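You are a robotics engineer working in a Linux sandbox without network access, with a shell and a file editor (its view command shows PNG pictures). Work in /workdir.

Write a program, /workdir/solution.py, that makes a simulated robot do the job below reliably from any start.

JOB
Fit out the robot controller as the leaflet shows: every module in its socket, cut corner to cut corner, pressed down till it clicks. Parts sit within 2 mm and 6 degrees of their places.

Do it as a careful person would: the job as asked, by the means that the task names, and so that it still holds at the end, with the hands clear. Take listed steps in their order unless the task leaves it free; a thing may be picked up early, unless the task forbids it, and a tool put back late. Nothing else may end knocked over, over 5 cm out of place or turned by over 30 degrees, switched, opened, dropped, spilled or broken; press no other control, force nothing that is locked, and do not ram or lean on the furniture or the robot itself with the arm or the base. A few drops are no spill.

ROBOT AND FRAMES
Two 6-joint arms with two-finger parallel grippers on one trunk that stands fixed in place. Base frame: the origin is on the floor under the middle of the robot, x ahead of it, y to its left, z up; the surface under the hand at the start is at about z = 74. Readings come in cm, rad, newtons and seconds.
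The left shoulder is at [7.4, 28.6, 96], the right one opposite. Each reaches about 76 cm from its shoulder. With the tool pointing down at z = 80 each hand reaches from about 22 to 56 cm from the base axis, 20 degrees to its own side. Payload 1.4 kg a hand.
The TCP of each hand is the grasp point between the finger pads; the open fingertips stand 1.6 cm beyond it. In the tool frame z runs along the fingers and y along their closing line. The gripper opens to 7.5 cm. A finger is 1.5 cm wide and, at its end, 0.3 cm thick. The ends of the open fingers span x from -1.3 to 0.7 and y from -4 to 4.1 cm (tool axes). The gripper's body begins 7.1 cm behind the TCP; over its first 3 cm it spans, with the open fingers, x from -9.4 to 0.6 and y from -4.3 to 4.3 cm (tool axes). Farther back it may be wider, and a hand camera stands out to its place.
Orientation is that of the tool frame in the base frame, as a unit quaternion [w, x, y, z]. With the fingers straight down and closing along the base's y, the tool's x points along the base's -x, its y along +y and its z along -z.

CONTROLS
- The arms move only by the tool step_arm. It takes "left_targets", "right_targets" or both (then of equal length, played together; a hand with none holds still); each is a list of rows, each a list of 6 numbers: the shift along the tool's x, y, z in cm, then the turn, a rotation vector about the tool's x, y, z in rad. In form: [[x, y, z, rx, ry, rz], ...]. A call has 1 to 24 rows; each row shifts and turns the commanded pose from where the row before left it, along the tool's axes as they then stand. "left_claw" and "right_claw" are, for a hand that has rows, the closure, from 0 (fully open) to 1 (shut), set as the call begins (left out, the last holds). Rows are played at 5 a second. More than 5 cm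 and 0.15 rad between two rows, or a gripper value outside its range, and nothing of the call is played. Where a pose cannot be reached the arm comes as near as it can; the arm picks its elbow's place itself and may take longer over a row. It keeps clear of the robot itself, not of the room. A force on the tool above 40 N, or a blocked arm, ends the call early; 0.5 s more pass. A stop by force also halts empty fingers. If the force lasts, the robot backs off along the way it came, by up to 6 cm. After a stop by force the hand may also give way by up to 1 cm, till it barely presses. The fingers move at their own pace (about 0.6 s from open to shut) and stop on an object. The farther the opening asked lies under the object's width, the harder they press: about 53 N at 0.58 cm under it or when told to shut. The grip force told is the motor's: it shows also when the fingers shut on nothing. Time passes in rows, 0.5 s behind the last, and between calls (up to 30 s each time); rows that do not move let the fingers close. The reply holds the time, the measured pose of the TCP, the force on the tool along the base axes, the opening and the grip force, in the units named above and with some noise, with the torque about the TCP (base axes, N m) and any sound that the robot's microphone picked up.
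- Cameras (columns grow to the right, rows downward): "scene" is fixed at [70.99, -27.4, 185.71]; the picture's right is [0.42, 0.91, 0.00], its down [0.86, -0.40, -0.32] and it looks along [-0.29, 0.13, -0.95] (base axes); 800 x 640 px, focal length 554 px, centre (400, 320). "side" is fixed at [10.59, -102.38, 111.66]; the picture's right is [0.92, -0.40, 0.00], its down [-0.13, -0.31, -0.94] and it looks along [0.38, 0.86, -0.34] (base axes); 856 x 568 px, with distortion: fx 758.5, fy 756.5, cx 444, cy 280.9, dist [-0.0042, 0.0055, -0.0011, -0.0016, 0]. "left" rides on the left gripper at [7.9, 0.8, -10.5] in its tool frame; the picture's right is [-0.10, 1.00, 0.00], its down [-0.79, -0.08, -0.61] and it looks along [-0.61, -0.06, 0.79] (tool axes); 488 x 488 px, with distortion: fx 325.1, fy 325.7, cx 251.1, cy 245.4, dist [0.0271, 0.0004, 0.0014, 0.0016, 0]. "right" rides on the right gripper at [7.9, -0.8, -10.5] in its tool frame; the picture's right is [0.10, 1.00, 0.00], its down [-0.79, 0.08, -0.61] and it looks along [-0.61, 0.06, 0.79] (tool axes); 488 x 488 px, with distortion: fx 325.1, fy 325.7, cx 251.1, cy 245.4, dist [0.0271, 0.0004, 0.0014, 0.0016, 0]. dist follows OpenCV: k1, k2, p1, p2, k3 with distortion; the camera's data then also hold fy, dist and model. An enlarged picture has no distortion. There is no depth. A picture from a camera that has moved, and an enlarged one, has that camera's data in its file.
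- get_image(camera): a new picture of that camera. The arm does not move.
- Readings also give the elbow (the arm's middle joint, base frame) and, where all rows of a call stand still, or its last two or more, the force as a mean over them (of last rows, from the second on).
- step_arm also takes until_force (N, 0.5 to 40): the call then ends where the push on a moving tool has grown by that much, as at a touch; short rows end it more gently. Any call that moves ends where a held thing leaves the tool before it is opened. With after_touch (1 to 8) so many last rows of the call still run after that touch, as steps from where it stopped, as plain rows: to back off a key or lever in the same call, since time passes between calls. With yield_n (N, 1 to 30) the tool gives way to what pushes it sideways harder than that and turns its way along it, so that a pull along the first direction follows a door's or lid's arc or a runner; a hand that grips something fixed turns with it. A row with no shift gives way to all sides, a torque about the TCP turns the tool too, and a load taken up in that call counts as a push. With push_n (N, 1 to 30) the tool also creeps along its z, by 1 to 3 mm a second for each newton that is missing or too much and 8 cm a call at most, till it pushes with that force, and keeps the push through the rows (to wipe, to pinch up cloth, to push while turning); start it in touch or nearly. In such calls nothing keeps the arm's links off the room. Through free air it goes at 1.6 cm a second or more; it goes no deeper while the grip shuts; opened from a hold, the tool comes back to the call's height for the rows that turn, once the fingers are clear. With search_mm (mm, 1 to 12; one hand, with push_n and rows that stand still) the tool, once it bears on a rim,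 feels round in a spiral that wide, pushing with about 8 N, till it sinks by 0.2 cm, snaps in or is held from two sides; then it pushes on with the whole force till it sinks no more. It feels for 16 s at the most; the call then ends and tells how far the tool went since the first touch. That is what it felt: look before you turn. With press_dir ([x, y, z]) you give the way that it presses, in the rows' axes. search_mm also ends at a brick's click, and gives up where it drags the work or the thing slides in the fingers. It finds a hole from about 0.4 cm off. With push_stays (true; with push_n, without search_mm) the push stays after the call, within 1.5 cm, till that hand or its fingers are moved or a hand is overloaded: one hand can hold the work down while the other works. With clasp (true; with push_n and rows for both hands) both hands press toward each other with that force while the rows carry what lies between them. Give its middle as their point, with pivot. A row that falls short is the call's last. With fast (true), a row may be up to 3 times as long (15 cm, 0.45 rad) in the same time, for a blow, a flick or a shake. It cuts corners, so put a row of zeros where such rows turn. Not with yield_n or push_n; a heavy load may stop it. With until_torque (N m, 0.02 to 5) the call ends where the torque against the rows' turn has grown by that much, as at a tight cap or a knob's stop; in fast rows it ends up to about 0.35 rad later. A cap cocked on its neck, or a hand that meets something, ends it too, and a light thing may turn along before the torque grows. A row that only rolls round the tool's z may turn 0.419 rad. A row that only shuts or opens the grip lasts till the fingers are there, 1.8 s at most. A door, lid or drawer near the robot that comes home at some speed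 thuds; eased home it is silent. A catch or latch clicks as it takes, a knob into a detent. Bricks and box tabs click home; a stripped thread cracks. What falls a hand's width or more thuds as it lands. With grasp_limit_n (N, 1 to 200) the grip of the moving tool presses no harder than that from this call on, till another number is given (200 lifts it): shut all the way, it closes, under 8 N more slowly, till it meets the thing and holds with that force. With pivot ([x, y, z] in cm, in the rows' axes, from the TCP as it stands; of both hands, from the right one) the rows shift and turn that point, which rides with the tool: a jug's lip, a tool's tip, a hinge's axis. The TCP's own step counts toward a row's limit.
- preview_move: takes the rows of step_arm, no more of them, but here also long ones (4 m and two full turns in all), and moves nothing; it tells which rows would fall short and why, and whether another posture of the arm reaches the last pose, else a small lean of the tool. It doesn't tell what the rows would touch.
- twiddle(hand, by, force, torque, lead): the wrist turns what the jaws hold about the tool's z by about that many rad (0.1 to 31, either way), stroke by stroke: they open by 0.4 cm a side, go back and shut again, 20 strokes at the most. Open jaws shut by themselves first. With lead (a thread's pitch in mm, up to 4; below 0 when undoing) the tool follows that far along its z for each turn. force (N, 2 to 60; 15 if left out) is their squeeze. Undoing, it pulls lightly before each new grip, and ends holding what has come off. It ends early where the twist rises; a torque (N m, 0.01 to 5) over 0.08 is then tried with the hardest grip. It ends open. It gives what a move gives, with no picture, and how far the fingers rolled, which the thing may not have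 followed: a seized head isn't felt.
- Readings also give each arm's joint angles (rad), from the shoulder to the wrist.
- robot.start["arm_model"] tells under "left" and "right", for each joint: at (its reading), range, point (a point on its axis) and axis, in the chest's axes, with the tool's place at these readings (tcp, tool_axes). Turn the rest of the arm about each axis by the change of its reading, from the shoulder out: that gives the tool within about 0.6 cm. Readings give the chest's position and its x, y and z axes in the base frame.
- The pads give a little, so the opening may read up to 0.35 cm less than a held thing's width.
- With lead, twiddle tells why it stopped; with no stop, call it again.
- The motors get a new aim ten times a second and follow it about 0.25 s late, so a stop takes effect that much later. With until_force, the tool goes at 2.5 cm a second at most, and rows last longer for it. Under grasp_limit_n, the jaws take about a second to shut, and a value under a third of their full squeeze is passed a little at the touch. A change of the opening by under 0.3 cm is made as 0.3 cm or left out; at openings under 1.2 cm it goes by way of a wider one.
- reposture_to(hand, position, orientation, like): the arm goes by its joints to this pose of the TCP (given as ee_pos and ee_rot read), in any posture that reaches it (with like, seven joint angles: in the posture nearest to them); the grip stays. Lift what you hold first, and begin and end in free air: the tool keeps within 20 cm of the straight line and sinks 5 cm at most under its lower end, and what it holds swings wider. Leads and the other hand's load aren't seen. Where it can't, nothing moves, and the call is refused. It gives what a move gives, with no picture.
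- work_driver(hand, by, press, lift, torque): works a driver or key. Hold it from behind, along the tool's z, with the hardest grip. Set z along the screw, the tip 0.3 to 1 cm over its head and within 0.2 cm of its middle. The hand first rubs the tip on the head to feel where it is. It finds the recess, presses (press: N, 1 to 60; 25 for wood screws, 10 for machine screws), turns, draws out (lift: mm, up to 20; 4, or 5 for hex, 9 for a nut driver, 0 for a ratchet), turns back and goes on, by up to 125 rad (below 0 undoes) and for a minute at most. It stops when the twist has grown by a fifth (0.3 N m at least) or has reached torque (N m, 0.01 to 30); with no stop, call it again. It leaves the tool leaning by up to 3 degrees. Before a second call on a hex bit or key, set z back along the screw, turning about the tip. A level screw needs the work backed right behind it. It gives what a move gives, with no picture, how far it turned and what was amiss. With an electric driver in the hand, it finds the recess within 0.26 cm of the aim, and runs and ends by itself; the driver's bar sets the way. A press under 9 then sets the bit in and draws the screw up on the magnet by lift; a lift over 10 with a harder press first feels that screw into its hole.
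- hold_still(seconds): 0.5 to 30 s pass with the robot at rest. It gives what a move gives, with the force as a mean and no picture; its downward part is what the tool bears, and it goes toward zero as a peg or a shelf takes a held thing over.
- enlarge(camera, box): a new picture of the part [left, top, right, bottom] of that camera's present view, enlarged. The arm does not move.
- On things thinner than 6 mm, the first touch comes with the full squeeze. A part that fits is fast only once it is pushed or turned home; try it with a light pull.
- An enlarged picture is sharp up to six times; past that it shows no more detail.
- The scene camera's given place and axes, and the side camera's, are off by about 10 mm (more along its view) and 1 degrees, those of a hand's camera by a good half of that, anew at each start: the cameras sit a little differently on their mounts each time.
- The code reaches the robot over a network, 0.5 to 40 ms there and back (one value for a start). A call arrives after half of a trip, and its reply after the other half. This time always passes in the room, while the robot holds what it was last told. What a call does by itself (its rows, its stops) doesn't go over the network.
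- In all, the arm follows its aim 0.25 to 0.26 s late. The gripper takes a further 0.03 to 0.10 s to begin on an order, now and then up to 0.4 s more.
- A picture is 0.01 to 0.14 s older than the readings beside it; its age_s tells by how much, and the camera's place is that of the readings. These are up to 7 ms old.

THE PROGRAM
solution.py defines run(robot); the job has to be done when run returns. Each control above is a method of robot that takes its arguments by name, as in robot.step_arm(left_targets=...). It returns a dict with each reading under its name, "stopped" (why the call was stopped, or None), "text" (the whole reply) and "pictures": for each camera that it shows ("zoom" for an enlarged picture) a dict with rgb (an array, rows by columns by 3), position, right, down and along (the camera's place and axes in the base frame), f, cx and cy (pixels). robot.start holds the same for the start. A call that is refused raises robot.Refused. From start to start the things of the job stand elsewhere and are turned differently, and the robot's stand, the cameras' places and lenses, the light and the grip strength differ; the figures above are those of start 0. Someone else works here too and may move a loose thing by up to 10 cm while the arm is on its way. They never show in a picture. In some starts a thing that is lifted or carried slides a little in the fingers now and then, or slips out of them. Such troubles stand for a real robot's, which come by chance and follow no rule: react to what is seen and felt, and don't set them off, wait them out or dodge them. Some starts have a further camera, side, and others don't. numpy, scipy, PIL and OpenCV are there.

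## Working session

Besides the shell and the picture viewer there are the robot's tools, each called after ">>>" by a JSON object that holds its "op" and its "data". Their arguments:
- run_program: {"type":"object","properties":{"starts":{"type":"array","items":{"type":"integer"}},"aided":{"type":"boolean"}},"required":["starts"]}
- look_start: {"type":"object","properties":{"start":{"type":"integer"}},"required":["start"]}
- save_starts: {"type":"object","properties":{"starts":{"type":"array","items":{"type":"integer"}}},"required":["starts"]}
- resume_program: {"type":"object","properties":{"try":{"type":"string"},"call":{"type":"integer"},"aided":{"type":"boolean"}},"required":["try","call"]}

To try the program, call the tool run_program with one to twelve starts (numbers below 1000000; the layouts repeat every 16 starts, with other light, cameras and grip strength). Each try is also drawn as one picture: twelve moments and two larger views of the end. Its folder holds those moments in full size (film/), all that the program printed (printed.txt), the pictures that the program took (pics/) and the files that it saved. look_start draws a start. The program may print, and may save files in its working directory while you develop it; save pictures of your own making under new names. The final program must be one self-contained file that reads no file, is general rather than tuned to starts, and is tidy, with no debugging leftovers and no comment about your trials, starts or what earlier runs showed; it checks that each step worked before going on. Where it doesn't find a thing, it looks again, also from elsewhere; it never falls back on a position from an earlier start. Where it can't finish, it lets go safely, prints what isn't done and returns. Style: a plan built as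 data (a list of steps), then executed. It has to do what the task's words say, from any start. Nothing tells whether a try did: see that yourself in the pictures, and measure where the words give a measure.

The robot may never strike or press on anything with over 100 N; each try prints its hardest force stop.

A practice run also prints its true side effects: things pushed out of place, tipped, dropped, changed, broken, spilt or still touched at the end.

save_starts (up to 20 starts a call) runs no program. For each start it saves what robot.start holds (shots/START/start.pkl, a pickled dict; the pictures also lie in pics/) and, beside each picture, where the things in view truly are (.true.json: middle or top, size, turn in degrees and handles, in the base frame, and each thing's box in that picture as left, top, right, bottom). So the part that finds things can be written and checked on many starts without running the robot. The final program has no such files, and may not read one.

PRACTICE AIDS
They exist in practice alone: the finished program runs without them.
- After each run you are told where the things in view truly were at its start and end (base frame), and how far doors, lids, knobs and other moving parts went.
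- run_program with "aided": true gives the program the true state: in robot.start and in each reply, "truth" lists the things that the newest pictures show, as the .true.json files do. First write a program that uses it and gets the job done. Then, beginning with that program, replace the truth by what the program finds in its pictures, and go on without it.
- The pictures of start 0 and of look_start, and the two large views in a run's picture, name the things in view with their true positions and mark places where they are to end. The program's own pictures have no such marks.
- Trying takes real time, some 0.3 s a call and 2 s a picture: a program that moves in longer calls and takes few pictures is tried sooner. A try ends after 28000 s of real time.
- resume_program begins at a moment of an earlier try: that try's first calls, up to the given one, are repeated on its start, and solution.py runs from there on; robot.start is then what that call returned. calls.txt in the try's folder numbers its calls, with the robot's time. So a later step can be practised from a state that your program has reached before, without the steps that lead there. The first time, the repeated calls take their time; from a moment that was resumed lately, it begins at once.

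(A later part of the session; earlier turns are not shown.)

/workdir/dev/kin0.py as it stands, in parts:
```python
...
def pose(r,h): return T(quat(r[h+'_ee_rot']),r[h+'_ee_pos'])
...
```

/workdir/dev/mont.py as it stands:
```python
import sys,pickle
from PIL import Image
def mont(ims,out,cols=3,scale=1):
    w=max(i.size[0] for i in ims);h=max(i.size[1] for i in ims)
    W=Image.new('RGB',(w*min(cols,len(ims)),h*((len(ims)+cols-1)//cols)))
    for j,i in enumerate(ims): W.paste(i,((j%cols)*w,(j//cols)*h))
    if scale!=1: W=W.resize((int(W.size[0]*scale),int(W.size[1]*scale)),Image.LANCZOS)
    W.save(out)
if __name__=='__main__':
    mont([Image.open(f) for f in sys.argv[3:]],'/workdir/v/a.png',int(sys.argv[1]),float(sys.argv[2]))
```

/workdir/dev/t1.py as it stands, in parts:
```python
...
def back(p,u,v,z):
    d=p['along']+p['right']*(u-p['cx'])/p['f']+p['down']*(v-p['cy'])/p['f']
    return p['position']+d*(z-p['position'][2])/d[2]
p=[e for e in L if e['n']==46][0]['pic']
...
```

>>> {"op": "run_program", "data": {"starts": [12,6,3], "aided": true}}

```text
start 12: the program ran to its end; ended at 337 s after 357 calls; force stops 0; side effects: none; picture: runs/004_start12/film.png
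truly, at the start (base frame, cm): power supply middle [46.5, 52.6, 76.0], turned -71.0 degrees; processor module middle [55.3, -23.1, 75.0], turned 35.0 degrees; large amplifier middle [33.4, 9.0, 75.3], turned 58.0 degrees; small amplifier middle [36.7, -2.1, 75.0], turned -6.0 degrees; large amplifier middle [61.5, 35.6, 75.3], turned -154.0 degrees; small amplifier middle [37.9, -20.7, 75.0], turned 28.0 degrees; large amplifier middle [57.2, 49.3, 75.3], turned 168.0 degrees; small amplifier middle [76.5, -32.1, 75.0], turned 56.0 degrees; safety relay middle [65.5, 51.8, 75.1], turned -135.0 degrees; fuse carrier middle [52.7, 30.6, 74.7], turned 29.0 degrees; safety relay middle [26.4, 33.7, 75.1], turned -54.0 degrees; fuse carrier middle [44.5, 28.6, 74.7], turned -151.0 degrees; backup battery middle [47.7, -48.1, 75.2], turned 50.0 degrees; green terminal block middle [54.9, -36.3, 74.9], turned -102.0 degrees; red terminal block middle [59.3, -31.6, 74.9], turned 170.0 degrees; grey terminal block middle [41.7, -30.1, 74.9], turned -119.0 degrees
truly, at the end (base frame, cm): power supply middle [46.5, 52.6, 76.0], turned -71.0 degrees; processor module middle [55.3, -23.1, 75.0], turned 35.0 degrees; large amplifier middle [33.4, 9.0, 75.3], turned 58.0 degrees; small amplifier middle [36.7, -2.1, 75.0], turned -6.0 degrees; large amplifier middle [61.5, 35.6, 75.3], turned -154.0 degrees; small amplifier middle [37.9, -20.7, 75.0], turned 28.0 degrees; large amplifier middle [57.2, 49.3, 75.3], turned 168.0 degrees; small amplifier middle [76.5, -32.1, 75.0], turned 56.0 degrees; safety relay middle [65.5, 51.8, 75.1], turned -135.0 degrees; fuse carrier middle [52.7, 30.6, 74.7], turned 29.0 degrees; safety relay middle [26.4, 33.7, 75.1], turned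 -54.0 degrees; fuse carrier middle [44.5, 28.6, 74.7], turned -151.0 degrees; backup battery middle [47.7, -48.1, 75.2], turned 50.0 degrees; green terminal block middle [54.9, -36.3, 74.9], turned -102.0 degrees; red terminal block middle [59.3, -31.6, 74.9], turned 170.0 degrees; grey terminal block middle [41.7, -30.1, 74.9], turned -119.0 degrees
0.13  -0.126] [-0.025 -0.146 -0.298] F [-0.5, -0.4, 0.8] op 7.5 0.0 None wall 3.8
295 pic right cal wall 0.8
296 cal right t 284.7 err [-0.055  0.094  0.011] [ 0.    -0.448  0.339] F [-0.5, -0.5, -0.6] op 7.5 0.0 None wall 3.4
297 pic right cal wall 0.6
299 back right t 286.4 err [-0.075 -0.106 -0.509] [-0.136  0.573  0.136] F [-0.9, -0.1, -1.3] op 7.5 0.1 None wall 1.0
300 pic right back wall 0.6
302 back right t 288.0 err [ 0.005  0.144 -0.389] [-0.035  0.251  0.189] F [0.3, 0.7, 0.3] op 7.5 0.1 None wall 0.7
303 pic right back wall 0.6
305 back right t 289.7 err [0.055 0.164 0.091] [ 0.045 -0.332  0.255] F [-0.4, -0.4, 0.6] op 7.5 0.0 None wall 0.9
306 pic right back wall 0.8
307 cal right t 292.1 err [-0.011 -0.001 -0.387] [ 0.359  0.225 -0.051] F [1.6, -0.6, -0.4] op 7.5 0.0 None wall 2.7
308 pic right cal wall 1.1
309 cal right t 294.2 err [-0.019  0.004 -0.287] [ 0.136  0.282 -0.269] F [1.4, 0.7, -0.7] op 7.5 0.1 None wall 1.6
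310 pic right cal wall 0.7
311 cal right t 297.6 err [-0.04   0.217 -0.067] [ 0.29   0.113 -0.018] F [0.3, 0.7, 0.8] op 7.5 0.0 None wall 2.9
312 pic right cal wall 0.6
313 cal right t 302.7 err [-0.171  0.026 -0.44 ] [-0.39   0.347 -0.021] F [0.4, -0.5, -0.9] op 7.5 0.0 None wall 4.4
314 pic right cal wall 0.6
315 cal right t 305.9 err [-0.063  0.139 -0.441] [ 0.132  0.245 -0.439] F [1.5, 0.8, -0.3] op 7.5 0.1 None wall 2.5
316 pic right cal wall 0.7
317 cal right t 308.6 err [-0.247  0.041 -0.308] [ 0.022  0.323 -0.151] F [-1.0, -3.5, -0.8] op 7.5 0.1 None wall 2.6
318 pic right cal wall 1.0
320 back right t 310.3 err [-0.237 -0.229 -1.618] [-1.642  1.342 -0.254] F [2.7, 4.9, -0.7] op 7.5 0.1 None wall 1.1
321 pic right back wall 0.7
323 back right t 311.9 err [-0.387 -0.609 -0.698] [-0.594  0.634 -0.004] F [2.8, 5.0, 0.3] op 7.5 0.0 None wall 1.0
324 pic right back wall 0.6
326 back right t 313.6 err [-0.227 -0.509 -0.538] [ 0.022  0.323 -0.151] F [-0.6, 1.1, -0.3] op 7.5 0.0 None wall 0.9
327 pic right back wall 0.7
331 pic right modh wall 0.7
332 pic right modz processor module wall 0.6
335 pic right modh wall 0.7
336 pic right modz small amplifier wall 0.8
339 pic right modh wall 0.7
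340 pic right modz small amplifier wall 0.5
343 pic right modh wall 0.6
344 pic right modz backup battery wall 0.6
347 pic right modh wall 0.7
348 pic right modz green terminal block wall 0.5
351 pic right modh wall 0.7
352 pic right modz red terminal block wall 0.7
355 pic right modh wall 0.7
356 pic right modz grey terminal block wall 0.6

start 6: the program ran to its end; ended at 339 s after 361 calls; force stops 0; side effects: none; picture: runs/004_start6/film.png
truly, at the start (base frame, cm): power supply middle [41.3, 36.4, 76.0], turned -21.0 degrees; processor module middle [46.0, -38.4, 75.0], turned -29.0 degrees; large amplifier middle [48.2, 47.6, 75.3], turned -27.0 degrees; small amplifier middle [32.3, -12.4, 75.0], turned -165.0 degrees; large amplifier middle [64.2, 9.0, 75.3], turned -11.0 degrees; small amplifier middle [57.7, -42.3, 75.0], turned 16.0 degrees; large amplifier middle [33.8, 14.1, 75.3], turned -86.0 degrees; small amplifier middle [66.3, -32.2, 75.0], turned 100.0 degrees; safety relay middle [57.5, 30.1, 75.1], turned 160.0 degrees; fuse carrier middle [71.2, 30.6, 74.7], turned -103.0 degrees; safety relay middle [57.3, 40.1, 75.1], turned -89.0 degrees; fuse carrier middle [52.9, 20.7, 74.7], turned -33.0 degrees; backup battery middle [32.6, -35.5, 75.2], turned -51.0 degrees; green terminal block middle [48.2, -47.4, 74.9], turned 31.0 degrees; red terminal block middle [40.3, -50.5, 74.9], turned -84.0 degrees; grey terminal block middle [69.3, -50.2, 74.9], turned -7.0 degrees
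truly, at the end (base frame, cm): power supply middle [41.3, 36.4, 76.0], turned -21.0 degrees; processor module middle [46.0, -38.4, 75.0], turned -29.0 degrees; large amplifier middle [48.2, 47.6, 75.3], turned -27.0 degrees; small amplifier middle [32.3, -12.4, 75.0], turned -165.0 degrees; large amplifier middle [64.2, 9.0, 75.3], turned -11.0 degrees; small amplifier middle [57.7, -42.3, 75.0], turned 16.0 degrees; large amplifier middle [33.8, 14.1, 75.3], turned -86.0 degrees; small amplifier middle [66.3, -32.2, 75.0], turned 100.0 degrees; safety relay middle [57.5, 30.1, 75.1], turned 160.0 degrees; fuse carrier middle [71.2, 30.6, 74.7], turned -103.0 degrees; safety relay middle [57.3, 40.1, 75.1], turned -89.0 degrees; fuse carrier middle [52.9, 20.7, 74.7], turned -33.0 degrees; backup battery middle [32.6, -35.5, 75.2], turned -51.0 degrees; green terminal block middle [48.2, -47.4, 74.9], turned 31.0 degrees; red terminal block middle [40.3, -50.5, 74.9], turned -84.0 degrees; grey terminal block middle [69.3, -50.2, 74.9], turned -7.0 degrees
all 1.9
295 pic right cal wall 0.8
296 cal right t 284.3 err [-0.152 -0.153  0.056] [0.021 0.181 0.25 ] F [0.4, -0.1, 0.7] op 7.51 0.0 None wall 2.8
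297 pic right cal wall 0.7
299 back right t 286.0 err [-0.112 -0.113 -0.374] [-0.248  0.449  0.24 ] F [1.1, 0.8, 0.2] op 7.51 0.0 None wall 0.8
300 pic right back wall 0.7
302 back right t 287.7 err [-0.312  0.027 -0.534] [-0.32   0.517  0.115] F [0.9, 0.3, 0.1] op 7.51 0.1 None wall 0.9
303 pic right back wall 0.7
305 back right t 289.4 err [-0.142  0.147  0.206] [ 0.27  -0.164  0.141] F [-0.7, -0.5, 1.1] op 7.51 0.1 None wall 0.9
306 pic right back wall 0.7
307 cal right t 294.2 err [-0.185 -0.149 -0.392] [-0.009  0.88  -0.229] F [1.3, 0.6, -0.6] op 7.51 0.0 None wall 3.6
308 pic right cal wall 0.9
309 cal right t 295.9 err [-0.28  -0.067  0.014] [0.145 0.514 0.192] F [-1.1, -1.1, 0.5] op 7.51 0.0 None wall 1.4
310 pic right cal wall 0.7
311 cal right t 297.6 err [-0.091  0.068  0.051] [ 0.421  0.013 -0.073] F [-0.3, -0.3, -0.1] op 7.51 0.0 None wall 1.5
312 pic right cal wall 0.6
313 cal right t 301.0 err [ 0.007 -0.1   -0.249] [-0.357  0.192  0.427] F [0.1, 0.5, -0.8] op 7.51 0.1 None wall 3.0
314 pic right cal wall 0.7
315 cal right t 303.8 err [ 0.027 -0.092  0.09 ] [0.29  0.222 0.163] F [-2.4, -5.1, 0.0] op 7.51 0.1 None wall 2.6
316 pic right cal wall 0.7
317 cal right t 305.6 err [-0.042  0.091 -0.021] [-0.018 -0.203  0.124] F [-0.7, -0.3, 0.7] op 7.51 0.1 None wall 2.0
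318 pic right cal wall 0.7
320 back right t 307.2 err [-0.002 -0.229 -0.271] [-0.647  0.456 -0.062] F [3.0, 3.5, 0.6] op 7.51 0.1 None wall 0.9
321 pic right back wall 0.8
323 back right t 308.9 err [-0.202  0.021 -0.311] [-0.592  0.358  0.02 ] F [3.6, 4.0, 0.9] op 7.51 0.1 None wall 0.8
324 pic right back wall 0.8
326 back right t 310.6 err [-0.332 -0.129 -0.601] [-0.966  0.663  0.048] F [1.7, 1.4, -0.2] op 7.51 0.0 None wall 1.3
327 pic right back wall 0.8
331 pic right modh wall 0.8
332 pic right modz processor module wall 0.5
335 pic right modh wall 0.6
336 pic right modz small amplifier wall 0.7
339 pic right modh wall 0.7
340 pic right modz small amplifier wall 0.8
343 pic right modh wall 0.8
344 pic right modz small amplifier wall 0.8
347 pic right modh wall 0.6
348 pic right modz backup battery wall 0.5
351 pic right modh wall 0.7
352 pic right modz green terminal block wall 0.5
355 pic right modh wall 0.8
356 pic right modz red terminal block wall 0.6
359 pic right modh wall 0.7
360 pic right modz grey terminal block wall 0.6

start 3: the program ran to its end; ended at 339 s after 357 calls; force stops 0; side effects: none; picture: runs/004_start3/film.png
truly, at the start (base frame, cm): power supply middle [59.5, 33.8, 76.0], turned 143.0 degrees; processor module middle [30.1, -29.3, 75.0], turned 145.0 degrees; large amplifier middle [45.4, 40.2, 75.3], turned 51.0 degrees; small amplifier middle [26.5, -44.4, 75.0], turned 180.0 degrees; large amplifier middle [61.8, 43.9, 75.3], turned 89.0 degrees; small amplifier middle [69.9, -38.4, 75.0], turned 110.0 degrees; large amplifier middle [59.2, 19.1, 75.3], turned 161.0 degrees; small amplifier middle [46.4, -49.4, 75.0], turned 72.0 degrees; safety relay middle [34.8, 38.0, 75.1], turned -154.0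 degrees; fuse carrier middle [50.4, 31.4, 74.7], turned -92.0 degrees; safety relay middle [49.6, 19.4, 75.1], turned 69.0 degrees; fuse carrier middle [36.4, 17.2, 74.7], turned 40.0 degrees; backup battery middle [55.0, -42.6, 75.2], turned -92.0 degrees; green terminal block middle [33.0, -3.1, 74.9], turned 76.0 degrees; red terminal block middle [62.0, -64.3, 74.9], turned 64.0 degrees; grey terminal block middle [30.6, -59.3, 74.9], turned 9.0 degrees
truly, at the end (base frame, cm): power supply middle [59.5, 33.8, 76.0], turned 143.0 degrees; processor module middle [30.1, -29.3, 75.0], turned 145.0 degrees; large amplifier middle [45.4, 40.2, 75.3], turned 51.0 degrees; small amplifier middle [26.5, -44.4, 75.0], turned 180.0 degrees; large amplifier middle [61.8, 43.9, 75.3], turned 89.0 degrees; small amplifier middle [69.9, -38.4, 75.0], turned 110.0 degrees; large amplifier middle [59.2, 19.1, 75.3], turned 161.0 degrees; small amplifier middle [46.4, -49.4, 75.0], turned 72.0 degrees; safety relay middle [34.8, 38.0, 75.1], turned -154.0 degrees; fuse carrier middle [50.4, 31.4, 74.7], turned -92.0 degrees; safety relay middle [49.6, 19.4, 75.1], turned 69.0 degrees; fuse carrier middle [36.4, 17.2, 74.7], turned 40.0 degrees; backup battery middle [55.0, -42.6, 75.2], turned -92.0 degrees; green terminal block middle [33.0, -3.1, 74.9], turned 76.0 degrees; red terminal block middle [62.0, -64.3, 74.9], turned 64.0 degrees; grey terminal block middle [30.6, -59.3, 74.9], turned 9.0 degrees
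046 -0.19 ] [-0.103  0.084 -0.056] F [0.4, 0.0, -0.2] op 7.51 0.1 None wall 2.8
295 pic right cal wall 0.8
296 cal right t 286.0 err [ 0.033 -0.131  0.228] [ 0.217 -0.185 -0.298] F [-1.2, -1.2, -0.6] op 7.51 0.0 None wall 2.8
297 pic right cal wall 1.0
299 back right t 287.7 err [-0.017 -0.281 -0.482] [-0.367  0.549 -0.34 ] F [1.1, 1.4, 0.7] op 7.51 0.2 None wall 0.9
300 pic right back wall 0.7
302 back right t 289.4 err [-0.167 -0.081 -0.552] [-0.408  0.444 -0.335] F [0.9, 0.5, -0.5] op 7.51 0.2 None wall 0.9
303 pic right back wall 0.7
305 back right t 291.1 err [0.073 0.099 0.198] [ 0.175 -0.289 -0.293] F [-0.2, 0.4, -0.2] op 7.51 0.2 None wall 0.8
306 pic right back wall 0.8
307 cal right t 296.5 err [-0.096 -0.046 -0.316] [-0.014 -0.025 -0.119] F [0.0, 0.7, -0.3] op 7.51 0.0 None wall 5.0
308 pic right cal wall 0.7
309 cal right t 300.0 err [ 0.035 -0.117 -0.236] [-0.001 -0.096 -0.066] F [0.0, 0.3, 0.3] op 7.51 0.0 None wall 2.8
310 pic right cal wall 0.9
311 cal right t 303.2 err [ 0.109 -0.174  0.207] [ 0.114 -0.297 -0.51 ] F [0.0, -0.5, -0.2] op 7.51 0.0 None wall 2.5
312 pic right cal wall 1.1
313 cal right t 305.6 err [ 0.034 -0.194 -0.192] [-0.028  0.112 -0.191] F [-0.8, 0.1, -0.5] op 7.51 0.0 None wall 2.3
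314 pic right cal wall 0.8
315 cal right t 307.7 err [-0.049 -0.105 -0.124] [-0.144 -0.291 -0.312] F [-0.3, 0.0, -0.2] op 7.51 0.0 None wall 1.9
316 pic right cal wall 0.8
317 cal right t 310.9 err [-0.015 -0.117  0.086] [ 0.095 -0.562 -0.055] F [-1.7, 0.3, 0.8] op 7.51 0.0 None wall 2.9
318 pic right cal wall 0.7
320 back right t 312.8 err [ 0.075 -0.277 -0.214] [-0.184  0.069 -0.287] F [1.7, 1.0, 1.1] op 7.51 0.1 None wall 0.8
321 pic right back wall 0.8
323 back right t 314.4 err [-0.105 -0.147 -0.404] [-0.133  0.32  -0.284] F [1.4, 1.2, 0.6] op 7.51 0.0 None wall 1.0
324 pic right back wall 0.7
326 back right t 316.1 err [-0.075 -0.137 -0.334] [-0.073  0.099 -0.282] F [1.5, 1.2, 0.3] op 7.51 0.0 None wall 1.0
327 pic right back wall 0.8
331 pic right modh wall 0.8
332 pic right modz processor module wall 0.8
335 pic right modh wall 0.7
336 pic right modz small amplifier wall 0.7
339 pic right modh wall 0.8
340 pic right modz small amplifier wall 0.6
343 pic right modh wall 0.7
344 pic right modz small amplifier wall 0.7
347 pic right modh wall 0.7
348 pic right modz backup battery wall 0.7
351 pic right modh wall 0.8
352 pic right modz red terminal block wall 0.6
355 pic right modh wall 0.7
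356 pic right modz grey terminal block wall 0.8
```

```bash
cd /workdir
cd dev; python3 -c "
import pickle
from mont import *
L=pickle.load(open('/workdir/runs/004_start12/log.pkl','rb'))
mont([Image.fromarray(e['pic']['rgb']) for e in L if e['tag'].startswith('modz')],'/workdir/v/a.png',5,.75)
"; df -h /workdir | tail -1; du -sh /workdir/runs
```

```text
/dev/vda        252G  2.1G   80G   3% /
644M	/workdir/runs
```

View /workdir/v/a.png

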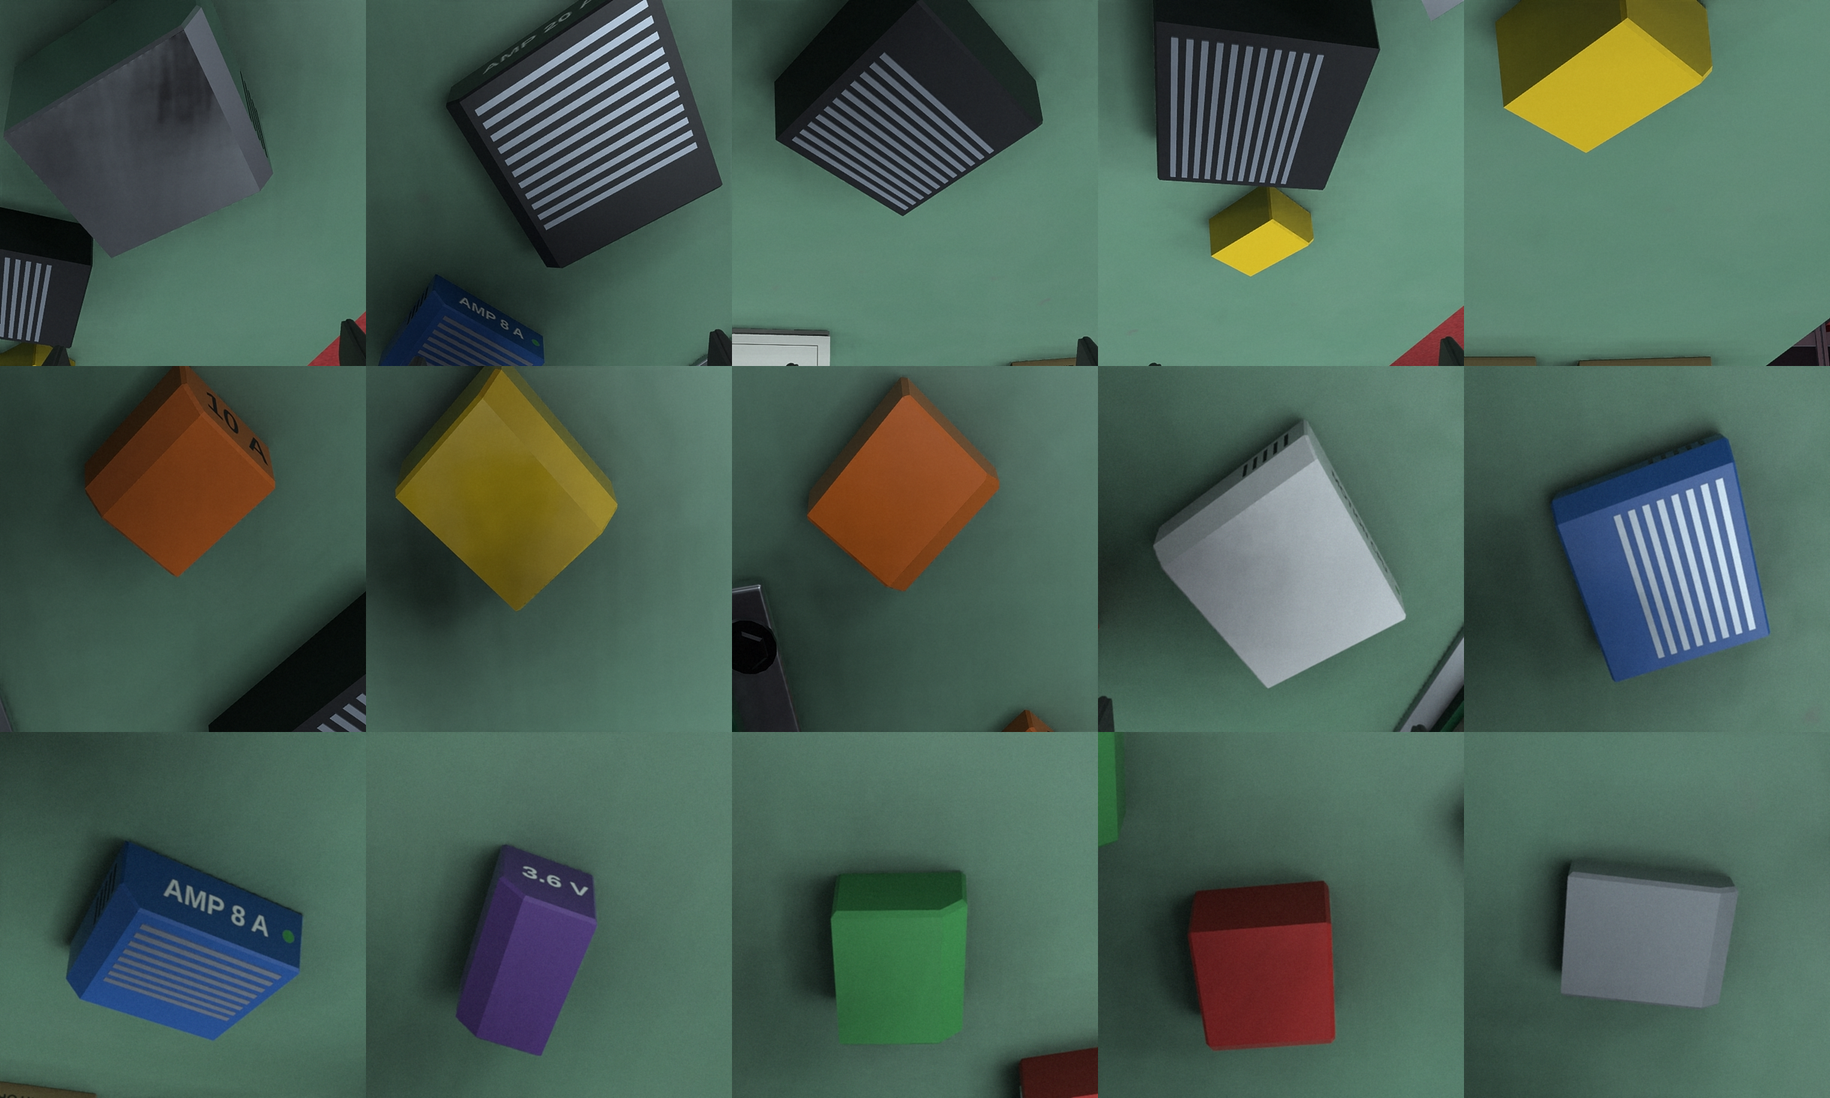

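```bash
cd /workdir/dev; python3 -c "
import pickle,cv2,numpy as np
from mont import *
a=Image.open('/workdir/runs/003_start8/pics/079_zoom.png').crop((200,200,440,440)).resize((720,720),Image.BICUBIC)
b=Image.open('/workdir/runs/002_start8/pics/006_zoom.png').crop((390,330,660,600)).resize((720,720),Image.BICUBIC)
mont([a,b],'/workdir/v/a.png',2)
"
```

```text
(no output)
```

View /workdir/v/a.png

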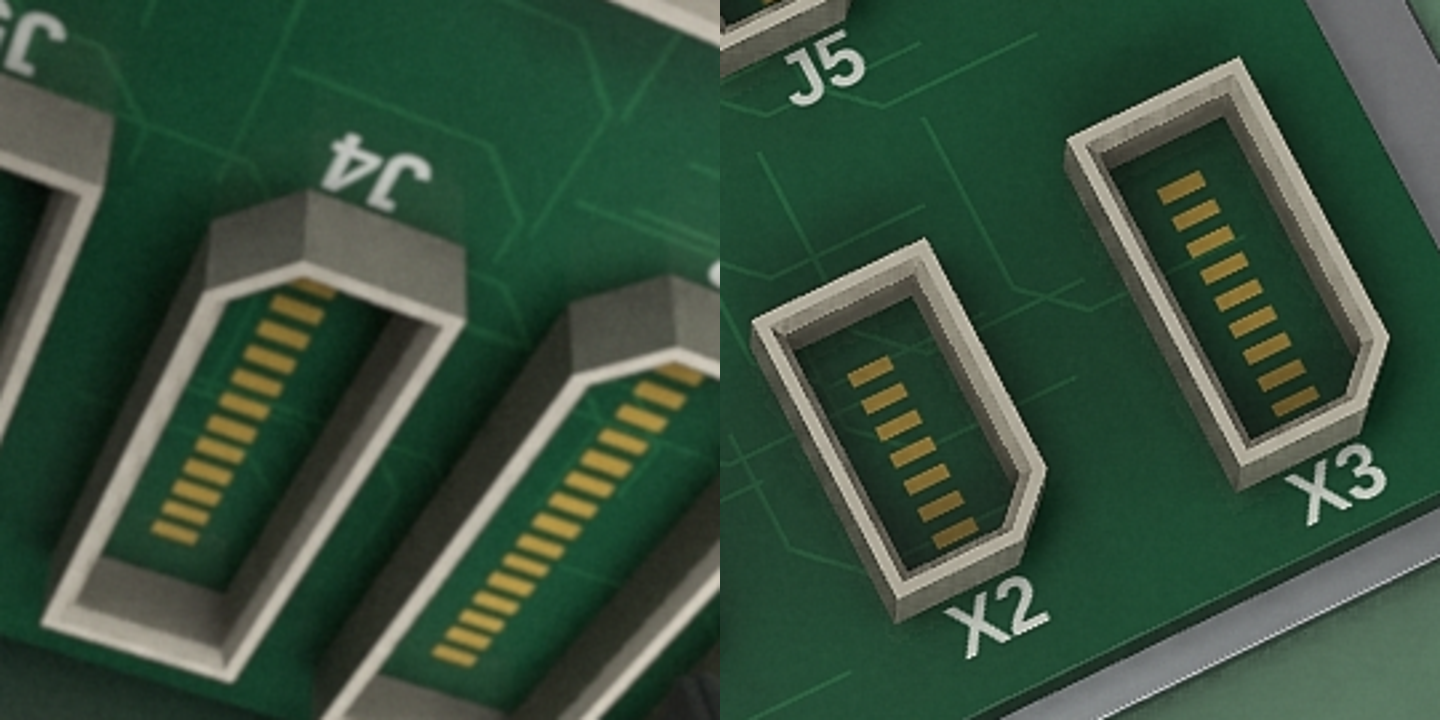

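```bash
mkdir -p /workdir/src && cd /workdir/src && cat > 10_geometry.py <<'E'
import itertools
import math
from dataclasses import dataclass, field

import cv2
import numpy as np
from scipy.optimize import least_squares, linear_sum_assignment
from scipy.spatial import ConvexHull
from scipy.spatial.transform import Rotation

# ---------------------------------------------------------------- geometry

DEG = math.pi / 180
EX, EY, EZ = np.eye(3)


def rot(vector):
    return Rotation.from_rotvec(np.asarray(vector, float)).as_matrix()


def rotvec(matrix):
    return Rotation.from_matrix(matrix).as_rotvec()


def frame(turn=None, place=None):
    """A 4 x 4 pose, or a stack of them."""
    turn = np.eye(3) if turn is None else np.asarray(turn, float)
    place = np.zeros(3) if place is None else np.asarray(place, float)
    pose = np.zeros(np.broadcast_shapes(turn.shape[:-2], place.shape[:-1]) + (4, 4))
    pose[..., :3, :3], pose[..., :3, 3], pose[..., 3, 3] = turn, place, 1
    return pose


def shift(vector):
    return frame(None, vector)


def inv(pose):
    back = np.swapaxes(pose[..., :3, :3], -1, -2)
    return frame(back, -(back @ pose[..., :3, 3:])[..., 0])


def apply(pose, points):
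    return points @ np.swapaxes(pose[..., :3, :3], -1, -2) + (
        pose[:3, 3] if pose.ndim == 2 else pose[..., None, :3, 3])


def motion(six):
    """The pose for a shift (cm) and a rotation vector (rad)."""
    return frame(rot(six[3:6]), six[:3])


def six_of(pose):
    return np.concatenate([pose[:3, 3], rotvec(pose[:3, :3])])


def apart(a, b):
    """Distance (cm) and angle (degrees) between two poses."""
    d = six_of(inv(a) @ b)
    return float(np.linalg.norm(d[:3])), float(np.linalg.norm(d[3:]) / DEG)


def between(a, b, part):
    turn = rotvec(a[:3, :3].T @ b[:3, :3])
    return frame(a[:3, :3] @ rot(turn * part), a[:3, 3] * (1 - part) + b[:3, 3] * part)


def unit(v):
    return v / (np.linalg.norm(v, axis=-1, keepdims=True) + 1e-12)


class Solid:
    """A convex body: its corners, face planes and edges."""

    def __init__(self, points):
        points = np.asarray(points, float)
        hull = ConvexHull(points)
        planes = []
        for plane in hull.equations:
            if not any(np.allclose(plane, other, atol=1e-6) for other in planes):
                planes.append(plane)
        self.corners = points[hull.vertices]
        self.normals, self.offsets = np.array(planes)[:, :3], np.array(planes)[:, 3]
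        self.middle = self.corners.mean(0)
        self.radius = np.linalg.norm(self.corners - self.middle, axis=1).max()
        on = np.abs(self.corners @ self.normals.T + self.offsets) < 1e-5
        self.faces = [np.flatnonzero(column) for column in on.T]
        self.edges = []
        for i, j in itertools.combinations(range(len(planes)), 2):
            ends = np.flatnonzero(on[:, i] & on[:, j])
            if len(ends) == 2:
                self.edges.append((*self.corners[ends], i, j))

    def gap(self, points):
        """How far points lie outside (never overrated); negative inside."""
        return (points @ self.normals.T + self.offsets).max(-1)

    def hides(self, eye, points, margin=0.0):
        """Whether the body, grown by margin, cuts the sight lines from eye to points."""
        start = self.normals @ eye + self.offsets - margin
        rate = (points - eye) @ self.normals.T
        rate = np.where(np.abs(rate) < 1e-9, 1e-9, rate)
        cut = -start / rate
        enter = np.where(rate < 0, cut, 0).max(-1)
        leave = np.where(rate > 0, cut, 1).min(-1)
        return np.maximum(enter, 0) < np.minimum(leave, 1)

    def skin(self, spacing):
        """Points along all edges."""
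        lines = [np.linspace(a, b, int(np.linalg.norm(b - a) / spacing) + 2) for a, b, _, _ in self.edges]
        return np.unique(np.round(np.vstack(lines), 4), axis=0)


def box(low, high):
    return Solid(list(itertools.product(*zip(low, high))))
E
cat > 30_views.py <<'E'

# ---------------------------------------------------------------- pictures and edge fitting


def camera_pose(picture):
    axes = np.stack([picture["right"], picture["down"], picture["along"]], 1).astype(float)
    left, _, right = np.linalg.svd(axes)
    return frame(left @ right, picture["position"])


class View:
    """A picture freed of distortion, with the pose of its camera."""

    def __init__(self, picture, pose=None):
        rgb = np.asarray(picture["rgb"])
        self.f, self.cx, self.cy = float(picture["f"]), picture["cx"] - 0.5, picture["cy"] - 0.5
        if picture.get("dist") is not None:
            lens = np.array([[self.f, 0, self.cx], [0, picture.get("fy", self.f), self.cy], [0, 0, 1]])
            plain = np.array([[self.f, 0, self.cx], [0, self.f, self.cy], [0, 0, 1]])
            maps = cv2.initUndistortRectifyMap(lens, np.array(picture["dist"], float), None, plain,
                                               rgb.shape[1::-1], cv2.CV_32FC1)
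            rgb = cv2.remap(rgb, *maps, cv2.INTER_CUBIC, borderMode=cv2.BORDER_REPLICATE)
        self.rgb = rgb
        self.image = cv2.GaussianBlur(rgb.astype(np.float32), (0, 0), 0.7)
        self.size = np.array(rgb.shape[1::-1])
        self.pose = camera_pose(picture) if pose is None else pose
        self.blockers = []

    def pixels(self, seen):
        depth = np.maximum(seen[..., 2:], 1e-3)
        return seen[..., :2] / depth * self.f + (self.cx, self.cy)

    def project(self, points):
        return self.pixels(apply(inv(self.pose), np.asarray(points, float)))

    def rays(self, pixels):
        pixels = np.asarray(pixels, float)
        flat = (pixels - (self.cx, self.cy)) / self.f
        return np.concatenate([flat, np.ones_like(flat[..., :1])], -1) @ self.pose[:3, :3].T

    def on_level(self, pixels, height):
        rays = self.rays(pixels)
        return self.pose[:3, 3] + rays * (height - self.pose[2, 3]) / rays[..., 2:]

    def inside(self, pixels, border=3):
        return np.all((pixels >= border) & (pixels <= self.size - 1 - border), -1)

    def colours(self, pixels, image=None):
        flat = pixels.reshape(len(pixels), -1, 2).astype(np.float32)
        found = cv2.remap(self.image if image is None else image, flat[..., 0], flat[..., 1],
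                          cv2.INTER_LINEAR, borderMode=cv2.BORDER_REPLICATE)
        return found.reshape(pixels.shape[:-1] + (-1,))

    def open_to(self, points):
        """Which points (base frame) lie in the picture with nothing known in front of them."""
        seen = apply(inv(self.pose), points)
        free = (seen[:, 2] > 1) & self.inside(self.pixels(seen))
        for solid, pose, margin in self.blockers:
            if free.any():
                back = inv(pose)
                free[free] = ~solid.hides(apply(back, self.pose[:3, 3]), apply(back, points[free]), margin)
        return free


@dataclass
class Marks:
    """Points on the edges of a model. side points to the lighter side, where that is known."""
    points: np.ndarray
    ways: np.ndarray
    sides: np.ndarray
    weights: np.ndarray
    lines: np.ndarray

    def __getitem__(self, which):
        return Marks(self.points[which], self.ways[which], self.sides[which], self.weights[which],
                     self.lines[which])

    def __len__(self):
        return len(self.points)


def marks_along(lines, spacing):
    """Marks for lines given as (start, end, lighter side or None, weight)."""
    parts = []
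    for index, (a, b, side, weight) in enumerate(lines):
        count = max(1, round(np.linalg.norm(b - a) / spacing))
        along = (np.arange(count)[:, None] + 1) / (count + 1)
        side = np.zeros(3) if side is None else side
        parts.append((a + (b - a) * along, np.tile(unit(b - a), (count, 1)), np.tile(side, (count, 1)),
                      np.full(count, float(weight)), np.full(count, index)))
    return Marks(*map(np.concatenate, zip(*parts)))


def image_marks(view, marks, pose):
    """Marks in the camera's frame, their pixels, and the edges' normals in the picture."""
    relative = inv(view.pose) @ pose
    seen = apply(relative, marks.points)
    pixels = view.pixels(seen)
    tangent = unit(view.pixels(apply(relative, marks.points + 0.01 * marks.ways)) - pixels)
    normal = tangent[:, ::-1] * (-1, 1)
    lighter = np.sum((view.pixels(apply(relative, marks.points + 0.01 * marks.sides)) - pixels) * normal, 1)
    return seen, pixels, np.where(lighter[:, None] < 0, -normal, normal)


def edge_profiles(view, marks, pixels, normal, reach, step=1.0):
    """The edge strength across each mark, from -reach to reach pixels."""
    count = int(math.ceil(reach / step)) + 1
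    across = np.arange(-count - 1, count + 2) * step
    tangent = normal[:, ::-1] * (1, -1)
    taps = (pixels[:, None, None] + across[None, :, None, None] * normal[:, None, None]
            + np.array([-3, -1.5, 0, 1.5, 3])[None, None, :, None] * tangent[:, None, None])
    colour = np.log(view.colours(taps).mean(2) + 14)
    change = (colour[:, 2:] - colour[:, :-2]) / step
    signed = np.any(marks.sides != 0, 1)[:, None]
    return across[1:-1], np.where(signed, np.maximum(change.mean(-1), 0), np.sqrt((change ** 2).mean(-1)))


def nearest_edges(view, marks, pixels, normal, reach):
    """For each mark the offset (pixels) to the likeliest edge, and that edge's strength."""
    step = 1.0 if reach > 4 else 0.5
    across, strength = edge_profiles(view, marks, pixels, normal, reach, step)
    before, middle, after = strength[:, :-2], strength[:, 1:-1], strength[:, 2:]
    liking = np.minimum(middle, 0.25 + 0.1 * middle) * np.exp(-(across[1:-1] / reach) ** 2)
    liking = liking * ((middle >= before) & (middle > after))
    rows, best = np.arange(len(pixels)), liking.argmax(1)
    before, middle, after = before[rows, best], middle[rows, best], after[rows, best]
    fine = np.clip(0.5 * (before - after) / np.minimum(before - 2 * middle + after, -1e-9), -0.5, 0.5)
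    return across[1:-1][best] + fine * step, np.where(liking[rows, best] > 0, middle, 0)


@dataclass
class Fit:
    pose: np.ndarray
    support: float = 0.0
    count: int = 0
    spread: np.ndarray = field(default_factory=lambda: np.eye(6) * 1e3)

    def doubt(self, point=(0, 0, 0)):
        """The standard error (cm) of a point of the model."""
        lever = np.hstack([np.eye(3), -np.cross(np.eye(3), point)])
        return math.sqrt(np.trace(lever @ self.spread @ lever.T))


def visible_marks(view, model, pose):
    marks = model.marks(apply(inv(pose), view.pose[:3, 3]), view.f)
    return marks[view.open_to(apply(pose, marks.points))]


def fit_edges(views, model, pose, slack, reaches=(10, 6, 3, 2), expected=None):
    """Refine a model's pose on the edges in pictures.

    slack gives how far the pose may stray from expected, along and about the model's axes.
    """
    expected = pose if expected is None else expected
    slack = np.asarray(slack, float)
    stiffness = np.diag(slack ** -2.0) if slack.ndim == 1 else np.linalg.inv(slack)
    result = Fit(pose)
    for reach in reaches:
        rows, misses, weights, nominal = [], [], [], []
        for view in views:
            marks = visible_marks(view, model, pose)
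            if len(marks) < 4:
                continue
            seen, pixels, normal = image_marks(view, marks, pose)
            miss, strength = nearest_edges(view, marks, pixels, normal, reach)
            slope = np.column_stack([normal, -np.sum(normal * seen[:, :2], 1) / seen[:, 2]])
            slope = (slope * view.f / seen[:, 2:]) @ (inv(view.pose) @ pose)[:3, :3]
            rows.append(np.hstack([slope, np.cross(marks.points, slope)]))
            misses.append(miss)
            weights.append(marks.weights * np.clip((strength - 0.015) / 0.06, 0, 1))
            nominal.append(marks.weights)
        if not rows:
            return Fit(pose)
        rows, misses, weights, nominal = map(np.concatenate, (rows, misses, weights, nominal))
        drift, step = six_of(inv(expected) @ pose), np.zeros(6)
        for width in (1.0, 0.6, 0.4, 0.3, 0.3):
            scale = max(0.7, width * reach * 0.7)
            trust = weights / (1 + ((misses - rows @ step) / scale) ** 2) ** 2 / (2 * scale) ** 2
            normal_matrix = rows.T @ (rows * trust[:, None]) + stiffness
            step = np.linalg.solve(normal_matrix, rows.T @ (trust * misses) - stiffness @ drift)
        pose = pose @ motion(step)
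        agree = weights * np.exp(-0.5 * ((misses - rows @ step) / 1.0) ** 2)
        result = Fit(pose, float(agree.sum() / nominal.sum()), len(rows), np.linalg.inv(normal_matrix))
    return result


def slide_search(view, model, poses, reach, keep=1):
    """Slide the model over the picture by up to reach pixels, from each of several poses.

    Gives (score, pose) for the best places; the slide is taken as a shift across the line of sight.
    """
    shrink = max(1, int(round(reach / 30)))
    small = cv2.resize(np.log(view.image + 14), None, fx=1 / shrink, fy=1 / shrink, interpolation=cv2.INTER_AREA)
    gx, gy = (cv2.Sobel(small, cv2.CV_32F, *order) / 4 for order in ((1, 0), (0, 1)))
    span, maps = int(reach / shrink) + 1, {}

    def response(heading, signed):
        if (heading, signed) not in maps:
            change = gx * math.cos(heading * math.pi / 8) + gy * math.sin(heading * math.pi / 8)
            total = np.sqrt((gx ** 2 + gy ** 2).mean(-1))
            along = np.maximum(change.mean(-1), 0) if signed else np.sqrt((change ** 2).mean(-1))
            level = np.minimum(along, 0.2) / 0.2 * (along / (total + 0.01)) ** 4
            level = cv2.GaussianBlur(cv2.dilate(level.astype(np.float32), np.ones((3, 3))), (0, 0), 0.8)
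            maps[heading, signed] = np.pad(level, span)
        return maps[heading, signed]

    found = []
    for pose in poses:
        marks = visible_marks(view, model, pose)
        if len(marks) < 8:
            continue
        marks = marks[::max(1, len(marks) // 250)]
        seen, pixels, normal = image_marks(view, marks, pose)
        cells = np.clip((pixels + 0.5) // shrink, 0, np.array(small.shape[1::-1]) - 1).astype(int)
        headings = np.round(np.arctan2(normal[:, 1], normal[:, 0]) * 8 / math.pi).astype(int)
        total = np.zeros((2 * span + 1,) * 2, np.float32)
        for (u, v), heading, signed, weight in zip(cells, headings, np.any(marks.sides != 0, 1), marks.weights):
            level = response(heading % (16 if signed else 8), bool(signed))
            total += weight * level[v:v + 2 * span + 1, u:u + 2 * span + 1]
        total /= marks.weights.sum()
        for _ in range(keep):
            v, u = np.unravel_index(total.argmax(), total.shape)
            slide = np.array([u - span, v - span, 0]) * shrink * np.median(seen[:, 2]) / view.f
            found.append((float(total[v, u]), shift(view.pose[:3, :3] @ slide) @ pose))
            total[max(0, v - 4):v + 5, max(0, u - 4):u + 5] = 0
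    return sorted(found, key=lambda pair: -pair[0])
E
cd ../dev; cat > lib.py <<'E'
import glob,pickle,json,os,sys,time
for _f in sorted(glob.glob('/workdir/src/*.py')):
    exec(compile(open(_f).read(),_f,'exec'))
np.set_printoptions(precision=3,suppress=True,linewidth=170)
from mont import mont,Image
def overlay(view,items,scale=1):
    im=cv2.resize(view.rgb,None,fx=scale,fy=scale,interpolation=cv2.INTER_CUBIC).copy()
    for (model,pose),col in zip(items,itertools.cycle([(255,0,255),(0,255,255),(255,128,0)])):
        m=visible_marks(view,model,pose)
        for u,v in view.project(apply(pose,m.points)):
            cv2.circle(im,(int(((u+.5)*scale-.5)*8),int(((v+.5)*scale-.5)*8)),8,col,-1,cv2.LINE_AA,3)
    return Image.fromarray(im)
E
cat > ba.py <<'E'
from lib import *
W=[4,2,2.6,2.6,2.6,2,2,2,2.2,2.2,1.4,1.4,2.4,1.8,1.8,1.8];LL=[7.2,7.2,7.2,7.2,7.2,6,6,6,3.6,3.6,2.8,2.8,2.4,2.7,3.4,4.2]
X=[-14.96,-9.79,-5.29,-.59,4.1,8.5,12.6,16.7,-15.76,-11.17,-6.59,-2.6,1.79,6.59,11.28,15.98]
C=[.6,.6,.6,.6,.6,.6,.6,.6,.6,.6,.45,.45,.6,.5,.5,.5]
def outline(w,l,c,g):
    c=c+g*(2-2**.5);w=w/2+g;l=l/2+g
    return np.array([(-w,-l,0),(w-c,-l,0),(w,-l+c,0),(w,l,0),(-w,l,0)])
class B:
    def __init__(s,p,counts=None):
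        # x16,c16,y16,outer,inner,H,foot grow
        lines=[];s.vis=[]
        for i in range(16):
            o=np.array([p[i],p[32+i],0])
            for g,z,sg,foot in((p[48],0,-1,0),(p[49],0,1,0),(p[51],-p[50],-1,1),(p[52],-p[50],1,2)):
                q=outline(W[i],LL[i],p[16+i],g)+o+[0,0,z]
                for k in range(5):
                    a,b=q[k],q[(k+1)%5];n=unit(np.cross(b-a,EZ));lines.append((a,b,n*sg,1 if not foot else .5));s.vis.append((foot,n,a,i))
        s.lines=lines
        if counts is None: counts=[max(1,round(np.linalg.norm(b-a)/.7)) for a,b,_,_ in lines]
        s.counts=counts
        A=np.array([l[0] for l in lines]);Bb=np.array([l[1] for l in lines]);idx=np.repeat(np.arange(len(lines)),counts)
        t=np.concatenate([(np.arange(c)+1)/(c+1) for c in counts])[:,None]
        s.m=Marks(A[idx]*(1-t)+Bb[idx]*t,unit(Bb-A)[idx],np.array([l[2] for l in lines])[idx],np.array([l[3] for l in lines],float)[idx],np.arange(len(idx)))
        s.foot=np.array([v[0] for v in s.vis])[idx];s.n=np.array([v[1] for v in s.vis])[idx];s.sock=np.array([v[3] for v in s.vis])[idx];s.p=p
    def marks(s,eye,f):
        d=eye-s.m.points;face=np.sum(unit(d)*s.n,1)
        top=s.m.points+d*(s.p[50]/d[:,2:]);c=np.stack([s.p[:16],s.p[32:48]],1)[s.sock];half=np.stack([W,LL],1)[s.sock]/2
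        ins=np.all(np.abs(top[:,:2]-c)<half-.1,1)
        ok=(s.foot==0)|((s.foot==1)&(face>.2)&np.all(np.abs(top[:,:2]-c)<half+1.4,1))|((s.foot==2)&(face<-.2)&ins)
        return s.m[ok]
p0=np.array(X+C+[3.74]*8+[-5.06]*8+[.335,.18,1.2,.335,.035])
if __name__=='__main__':
    b=B(p0);ims=[];out={}
    for st in(12,6,3):
        L=pickle.load(open(f'/workdir/runs/004_start{st}/log.pkl','rb'))
        v=View([e for e in L if e['tag']=='board'][0]['pic'])
        t=time.time()
        f=slide_search(v,b,[frame(rot([0,0,(-90+a)*DEG]),[50,0,76]) for a in np.arange(-20,20,1.5)],170)
        r=fit_edges([v],b,f[0][1],[3,3,3,.02,.02,.1],(6,4,2,2))
        print(st,f[0][0],r.support,six_of(r.pose),time.time()-t);ims.append(overlay(v,[(b,r.pose)]))
        res=[]
        for e in L:
            if e['tag']=='board':
                v=View(e['pic']);q=fit_edges([v],b,r.pose,[3,3,3,.02,.02,.1],(6,4,2,2));res.append((e['n'],q.pose,q.support,q.count));r=q
        last={}
        for e in L:
            if 'pic' in e and e['tag'] in('cal','back'):
                v=View(e['pic']);h=e['cam'];c=v.pose
                import kin0
                tool=kin0.pose(e['state'],h)
                v.blockers=[(box([-9.5,-7,-14],[1,7,-6.8]),tool,0)]+[(Solid([(x,s*y,z) for x,y,z in[(.7,3.6,1.7),(-1.4,3.6,1.7),(.7,4.2,1.7),(-1.4,4.2,1.7),(.7,3.6,-7),(-7,3.6,-7),(.7,6.5,-7),(-7,6.5,-7)]]),tool,.4) for s in(1,-1)]
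                best=None
                g=[c@frame(rot([a*DEG,a2*DEG,a3*DEG]))@inv(c)@r.pose for a in(-3,0,3) for a2 in(-3,0,3) for a3 in(-3,0,3)]
                if h in last:
                    q=fit_edges([v],b,tool@last[h]@inv(tool)@r.pose,[3,3,3,.1,.1,.1],(12,8,5,3,2));best=q
                if best is None or best.support<.6:
                    for sc,ps in slide_search(v,b,g,50)[:5]:
                        q=fit_edges([v],b,ps,[3,3,3,.1,.1,.1],(8,8,5,3,2))
                        if best is None or q.support>best.support: best=q
                last[h]=inv(tool)@best.pose@inv(r.pose)@tool
                res.append((e['n'],best.pose,best.support,best.count))
                if len(res) in(10,): ims.append(overlay(v,[(b,best.pose)],1.3))
        print(np.round([x[2] for x in res],2),time.time()-t);out[st]=res
    pickle.dump(out,open('fits.pkl','wb'))
    mont(ims[:4],'/workdir/v/a.png',2)
E
python3 ba.py
```

```text
12 0.6595391631126404 0.7222241487410264 [54.289  4.981 75.773 -0.008  0.004 -1.559] 0.09952092170715332
[0.72 0.83 0.86 0.87 0.67 0.68 0.62 0.66 0.63 0.69 0.7  0.69 0.69 0.69 0.69 0.69 0.66 0.44 0.41 0.71 0.65 0.38 0.4  0.39 0.39 0.69 0.72 0.67 0.38 0.54 0.7  0.7  0.7
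 0.71 0.68 0.61 0.63 0.66 0.66 0.62 0.62 0.61 0.62 0.63 0.61 0.7  0.64 0.68 0.62 0.62 0.62 0.62 0.68 0.43 0.65 0.65 0.46 0.65 0.65 0.64 0.65 0.53 0.51 0.48 0.51 0.54
 0.52 0.52 0.52 0.54 0.51 0.51 0.53 0.52 0.59 0.53 0.52 0.55 0.49 0.49 0.49 0.5  0.51 0.51 0.48 0.46 0.5  0.54 0.55 0.54 0.54 0.57 0.5  0.51 0.5  0.51 0.55 0.54 0.55
 0.54 0.49 0.54 0.54 0.37 0.5  0.63 0.64 0.63 0.62 0.51 0.49 0.42 0.56 0.51 0.54 0.55 0.53 0.54] 22.43832755088806
6 0.6772792935371399 0.8723157869765669 [53.441 -5.709 78.179  0.013 -0.013 -1.566] 0.10122203826904297
[0.87 0.92 0.93 0.94 0.32 0.3  0.33 0.44 0.27 0.29 0.32 0.35 0.6  0.61 0.61 0.61 0.58 0.67 0.55 0.29 0.49 0.44 0.45 0.44 0.43 0.28 0.32 0.54 0.26 0.45 0.27 0.31 0.32
 0.34 0.62 0.29 0.53 0.29 0.5  0.32 0.33 0.32 0.32 0.31 0.46 0.64 0.54 0.31 0.65 0.65 0.66 0.64 0.29 0.33 0.4  0.35 0.62 0.31 0.33 0.36 0.61 0.31 0.57 0.51 0.61 0.43
 0.6  0.59 0.59 0.6  0.59 0.6  0.59 0.39 0.62 0.39 0.68 0.65 0.59 0.59 0.59 0.59 0.56 0.55 0.56 0.61 0.55 0.62 0.62 0.62 0.62 0.33 0.41 0.45 0.67 0.52 0.65 0.66 0.65
 0.65 0.64 0.57 0.59 0.62 0.57 0.38 0.37 0.39 0.39 0.53 0.55 0.58 0.53 0.54 0.61 0.59 0.6  0.62] 26.4932541847229
3 0.6916327476501465 0.7377232678604208 [ 49.09  -11.334  77.09   -0.009   0.001  -1.558] 0.11098337173461914
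[0.74 0.85 0.87 0.87 0.56 0.67 0.56 0.57 0.57 0.57 0.57 0.56 0.57 0.57 0.57 0.58 0.52 0.54 0.59 0.53 0.53 0.57 0.56 0.57 0.57 0.57 0.74 0.63 0.59 0.61 0.59 0.59 0.59
 0.59 0.54 0.57 0.57 0.55 0.53 0.63 0.64 0.63 0.63 0.61 0.65 0.62 0.65 0.6  0.6  0.6  0.58 0.58 0.56 0.58 0.53 0.51 0.56 0.59 0.6  0.59 0.59 0.39 0.39 0.4  0.66 0.39
 0.61 0.62 0.61 0.61 0.61 0.61 0.61 0.39 0.35 0.42 0.6  0.59 0.43 0.43 0.44 0.42 0.68 0.59 0.63 0.34 0.46 0.59 0.62 0.62 0.61 0.46 0.62 0.61 0.46 0.59 0.58 0.58 0.59
 0.58 0.46 0.5  0.59 0.31 0.36 0.66 0.67 0.66 0.66 0.37 0.37 0.45 0.4  0.4  0.37 0.37 0.39 0.39] 24.00957155227661
```

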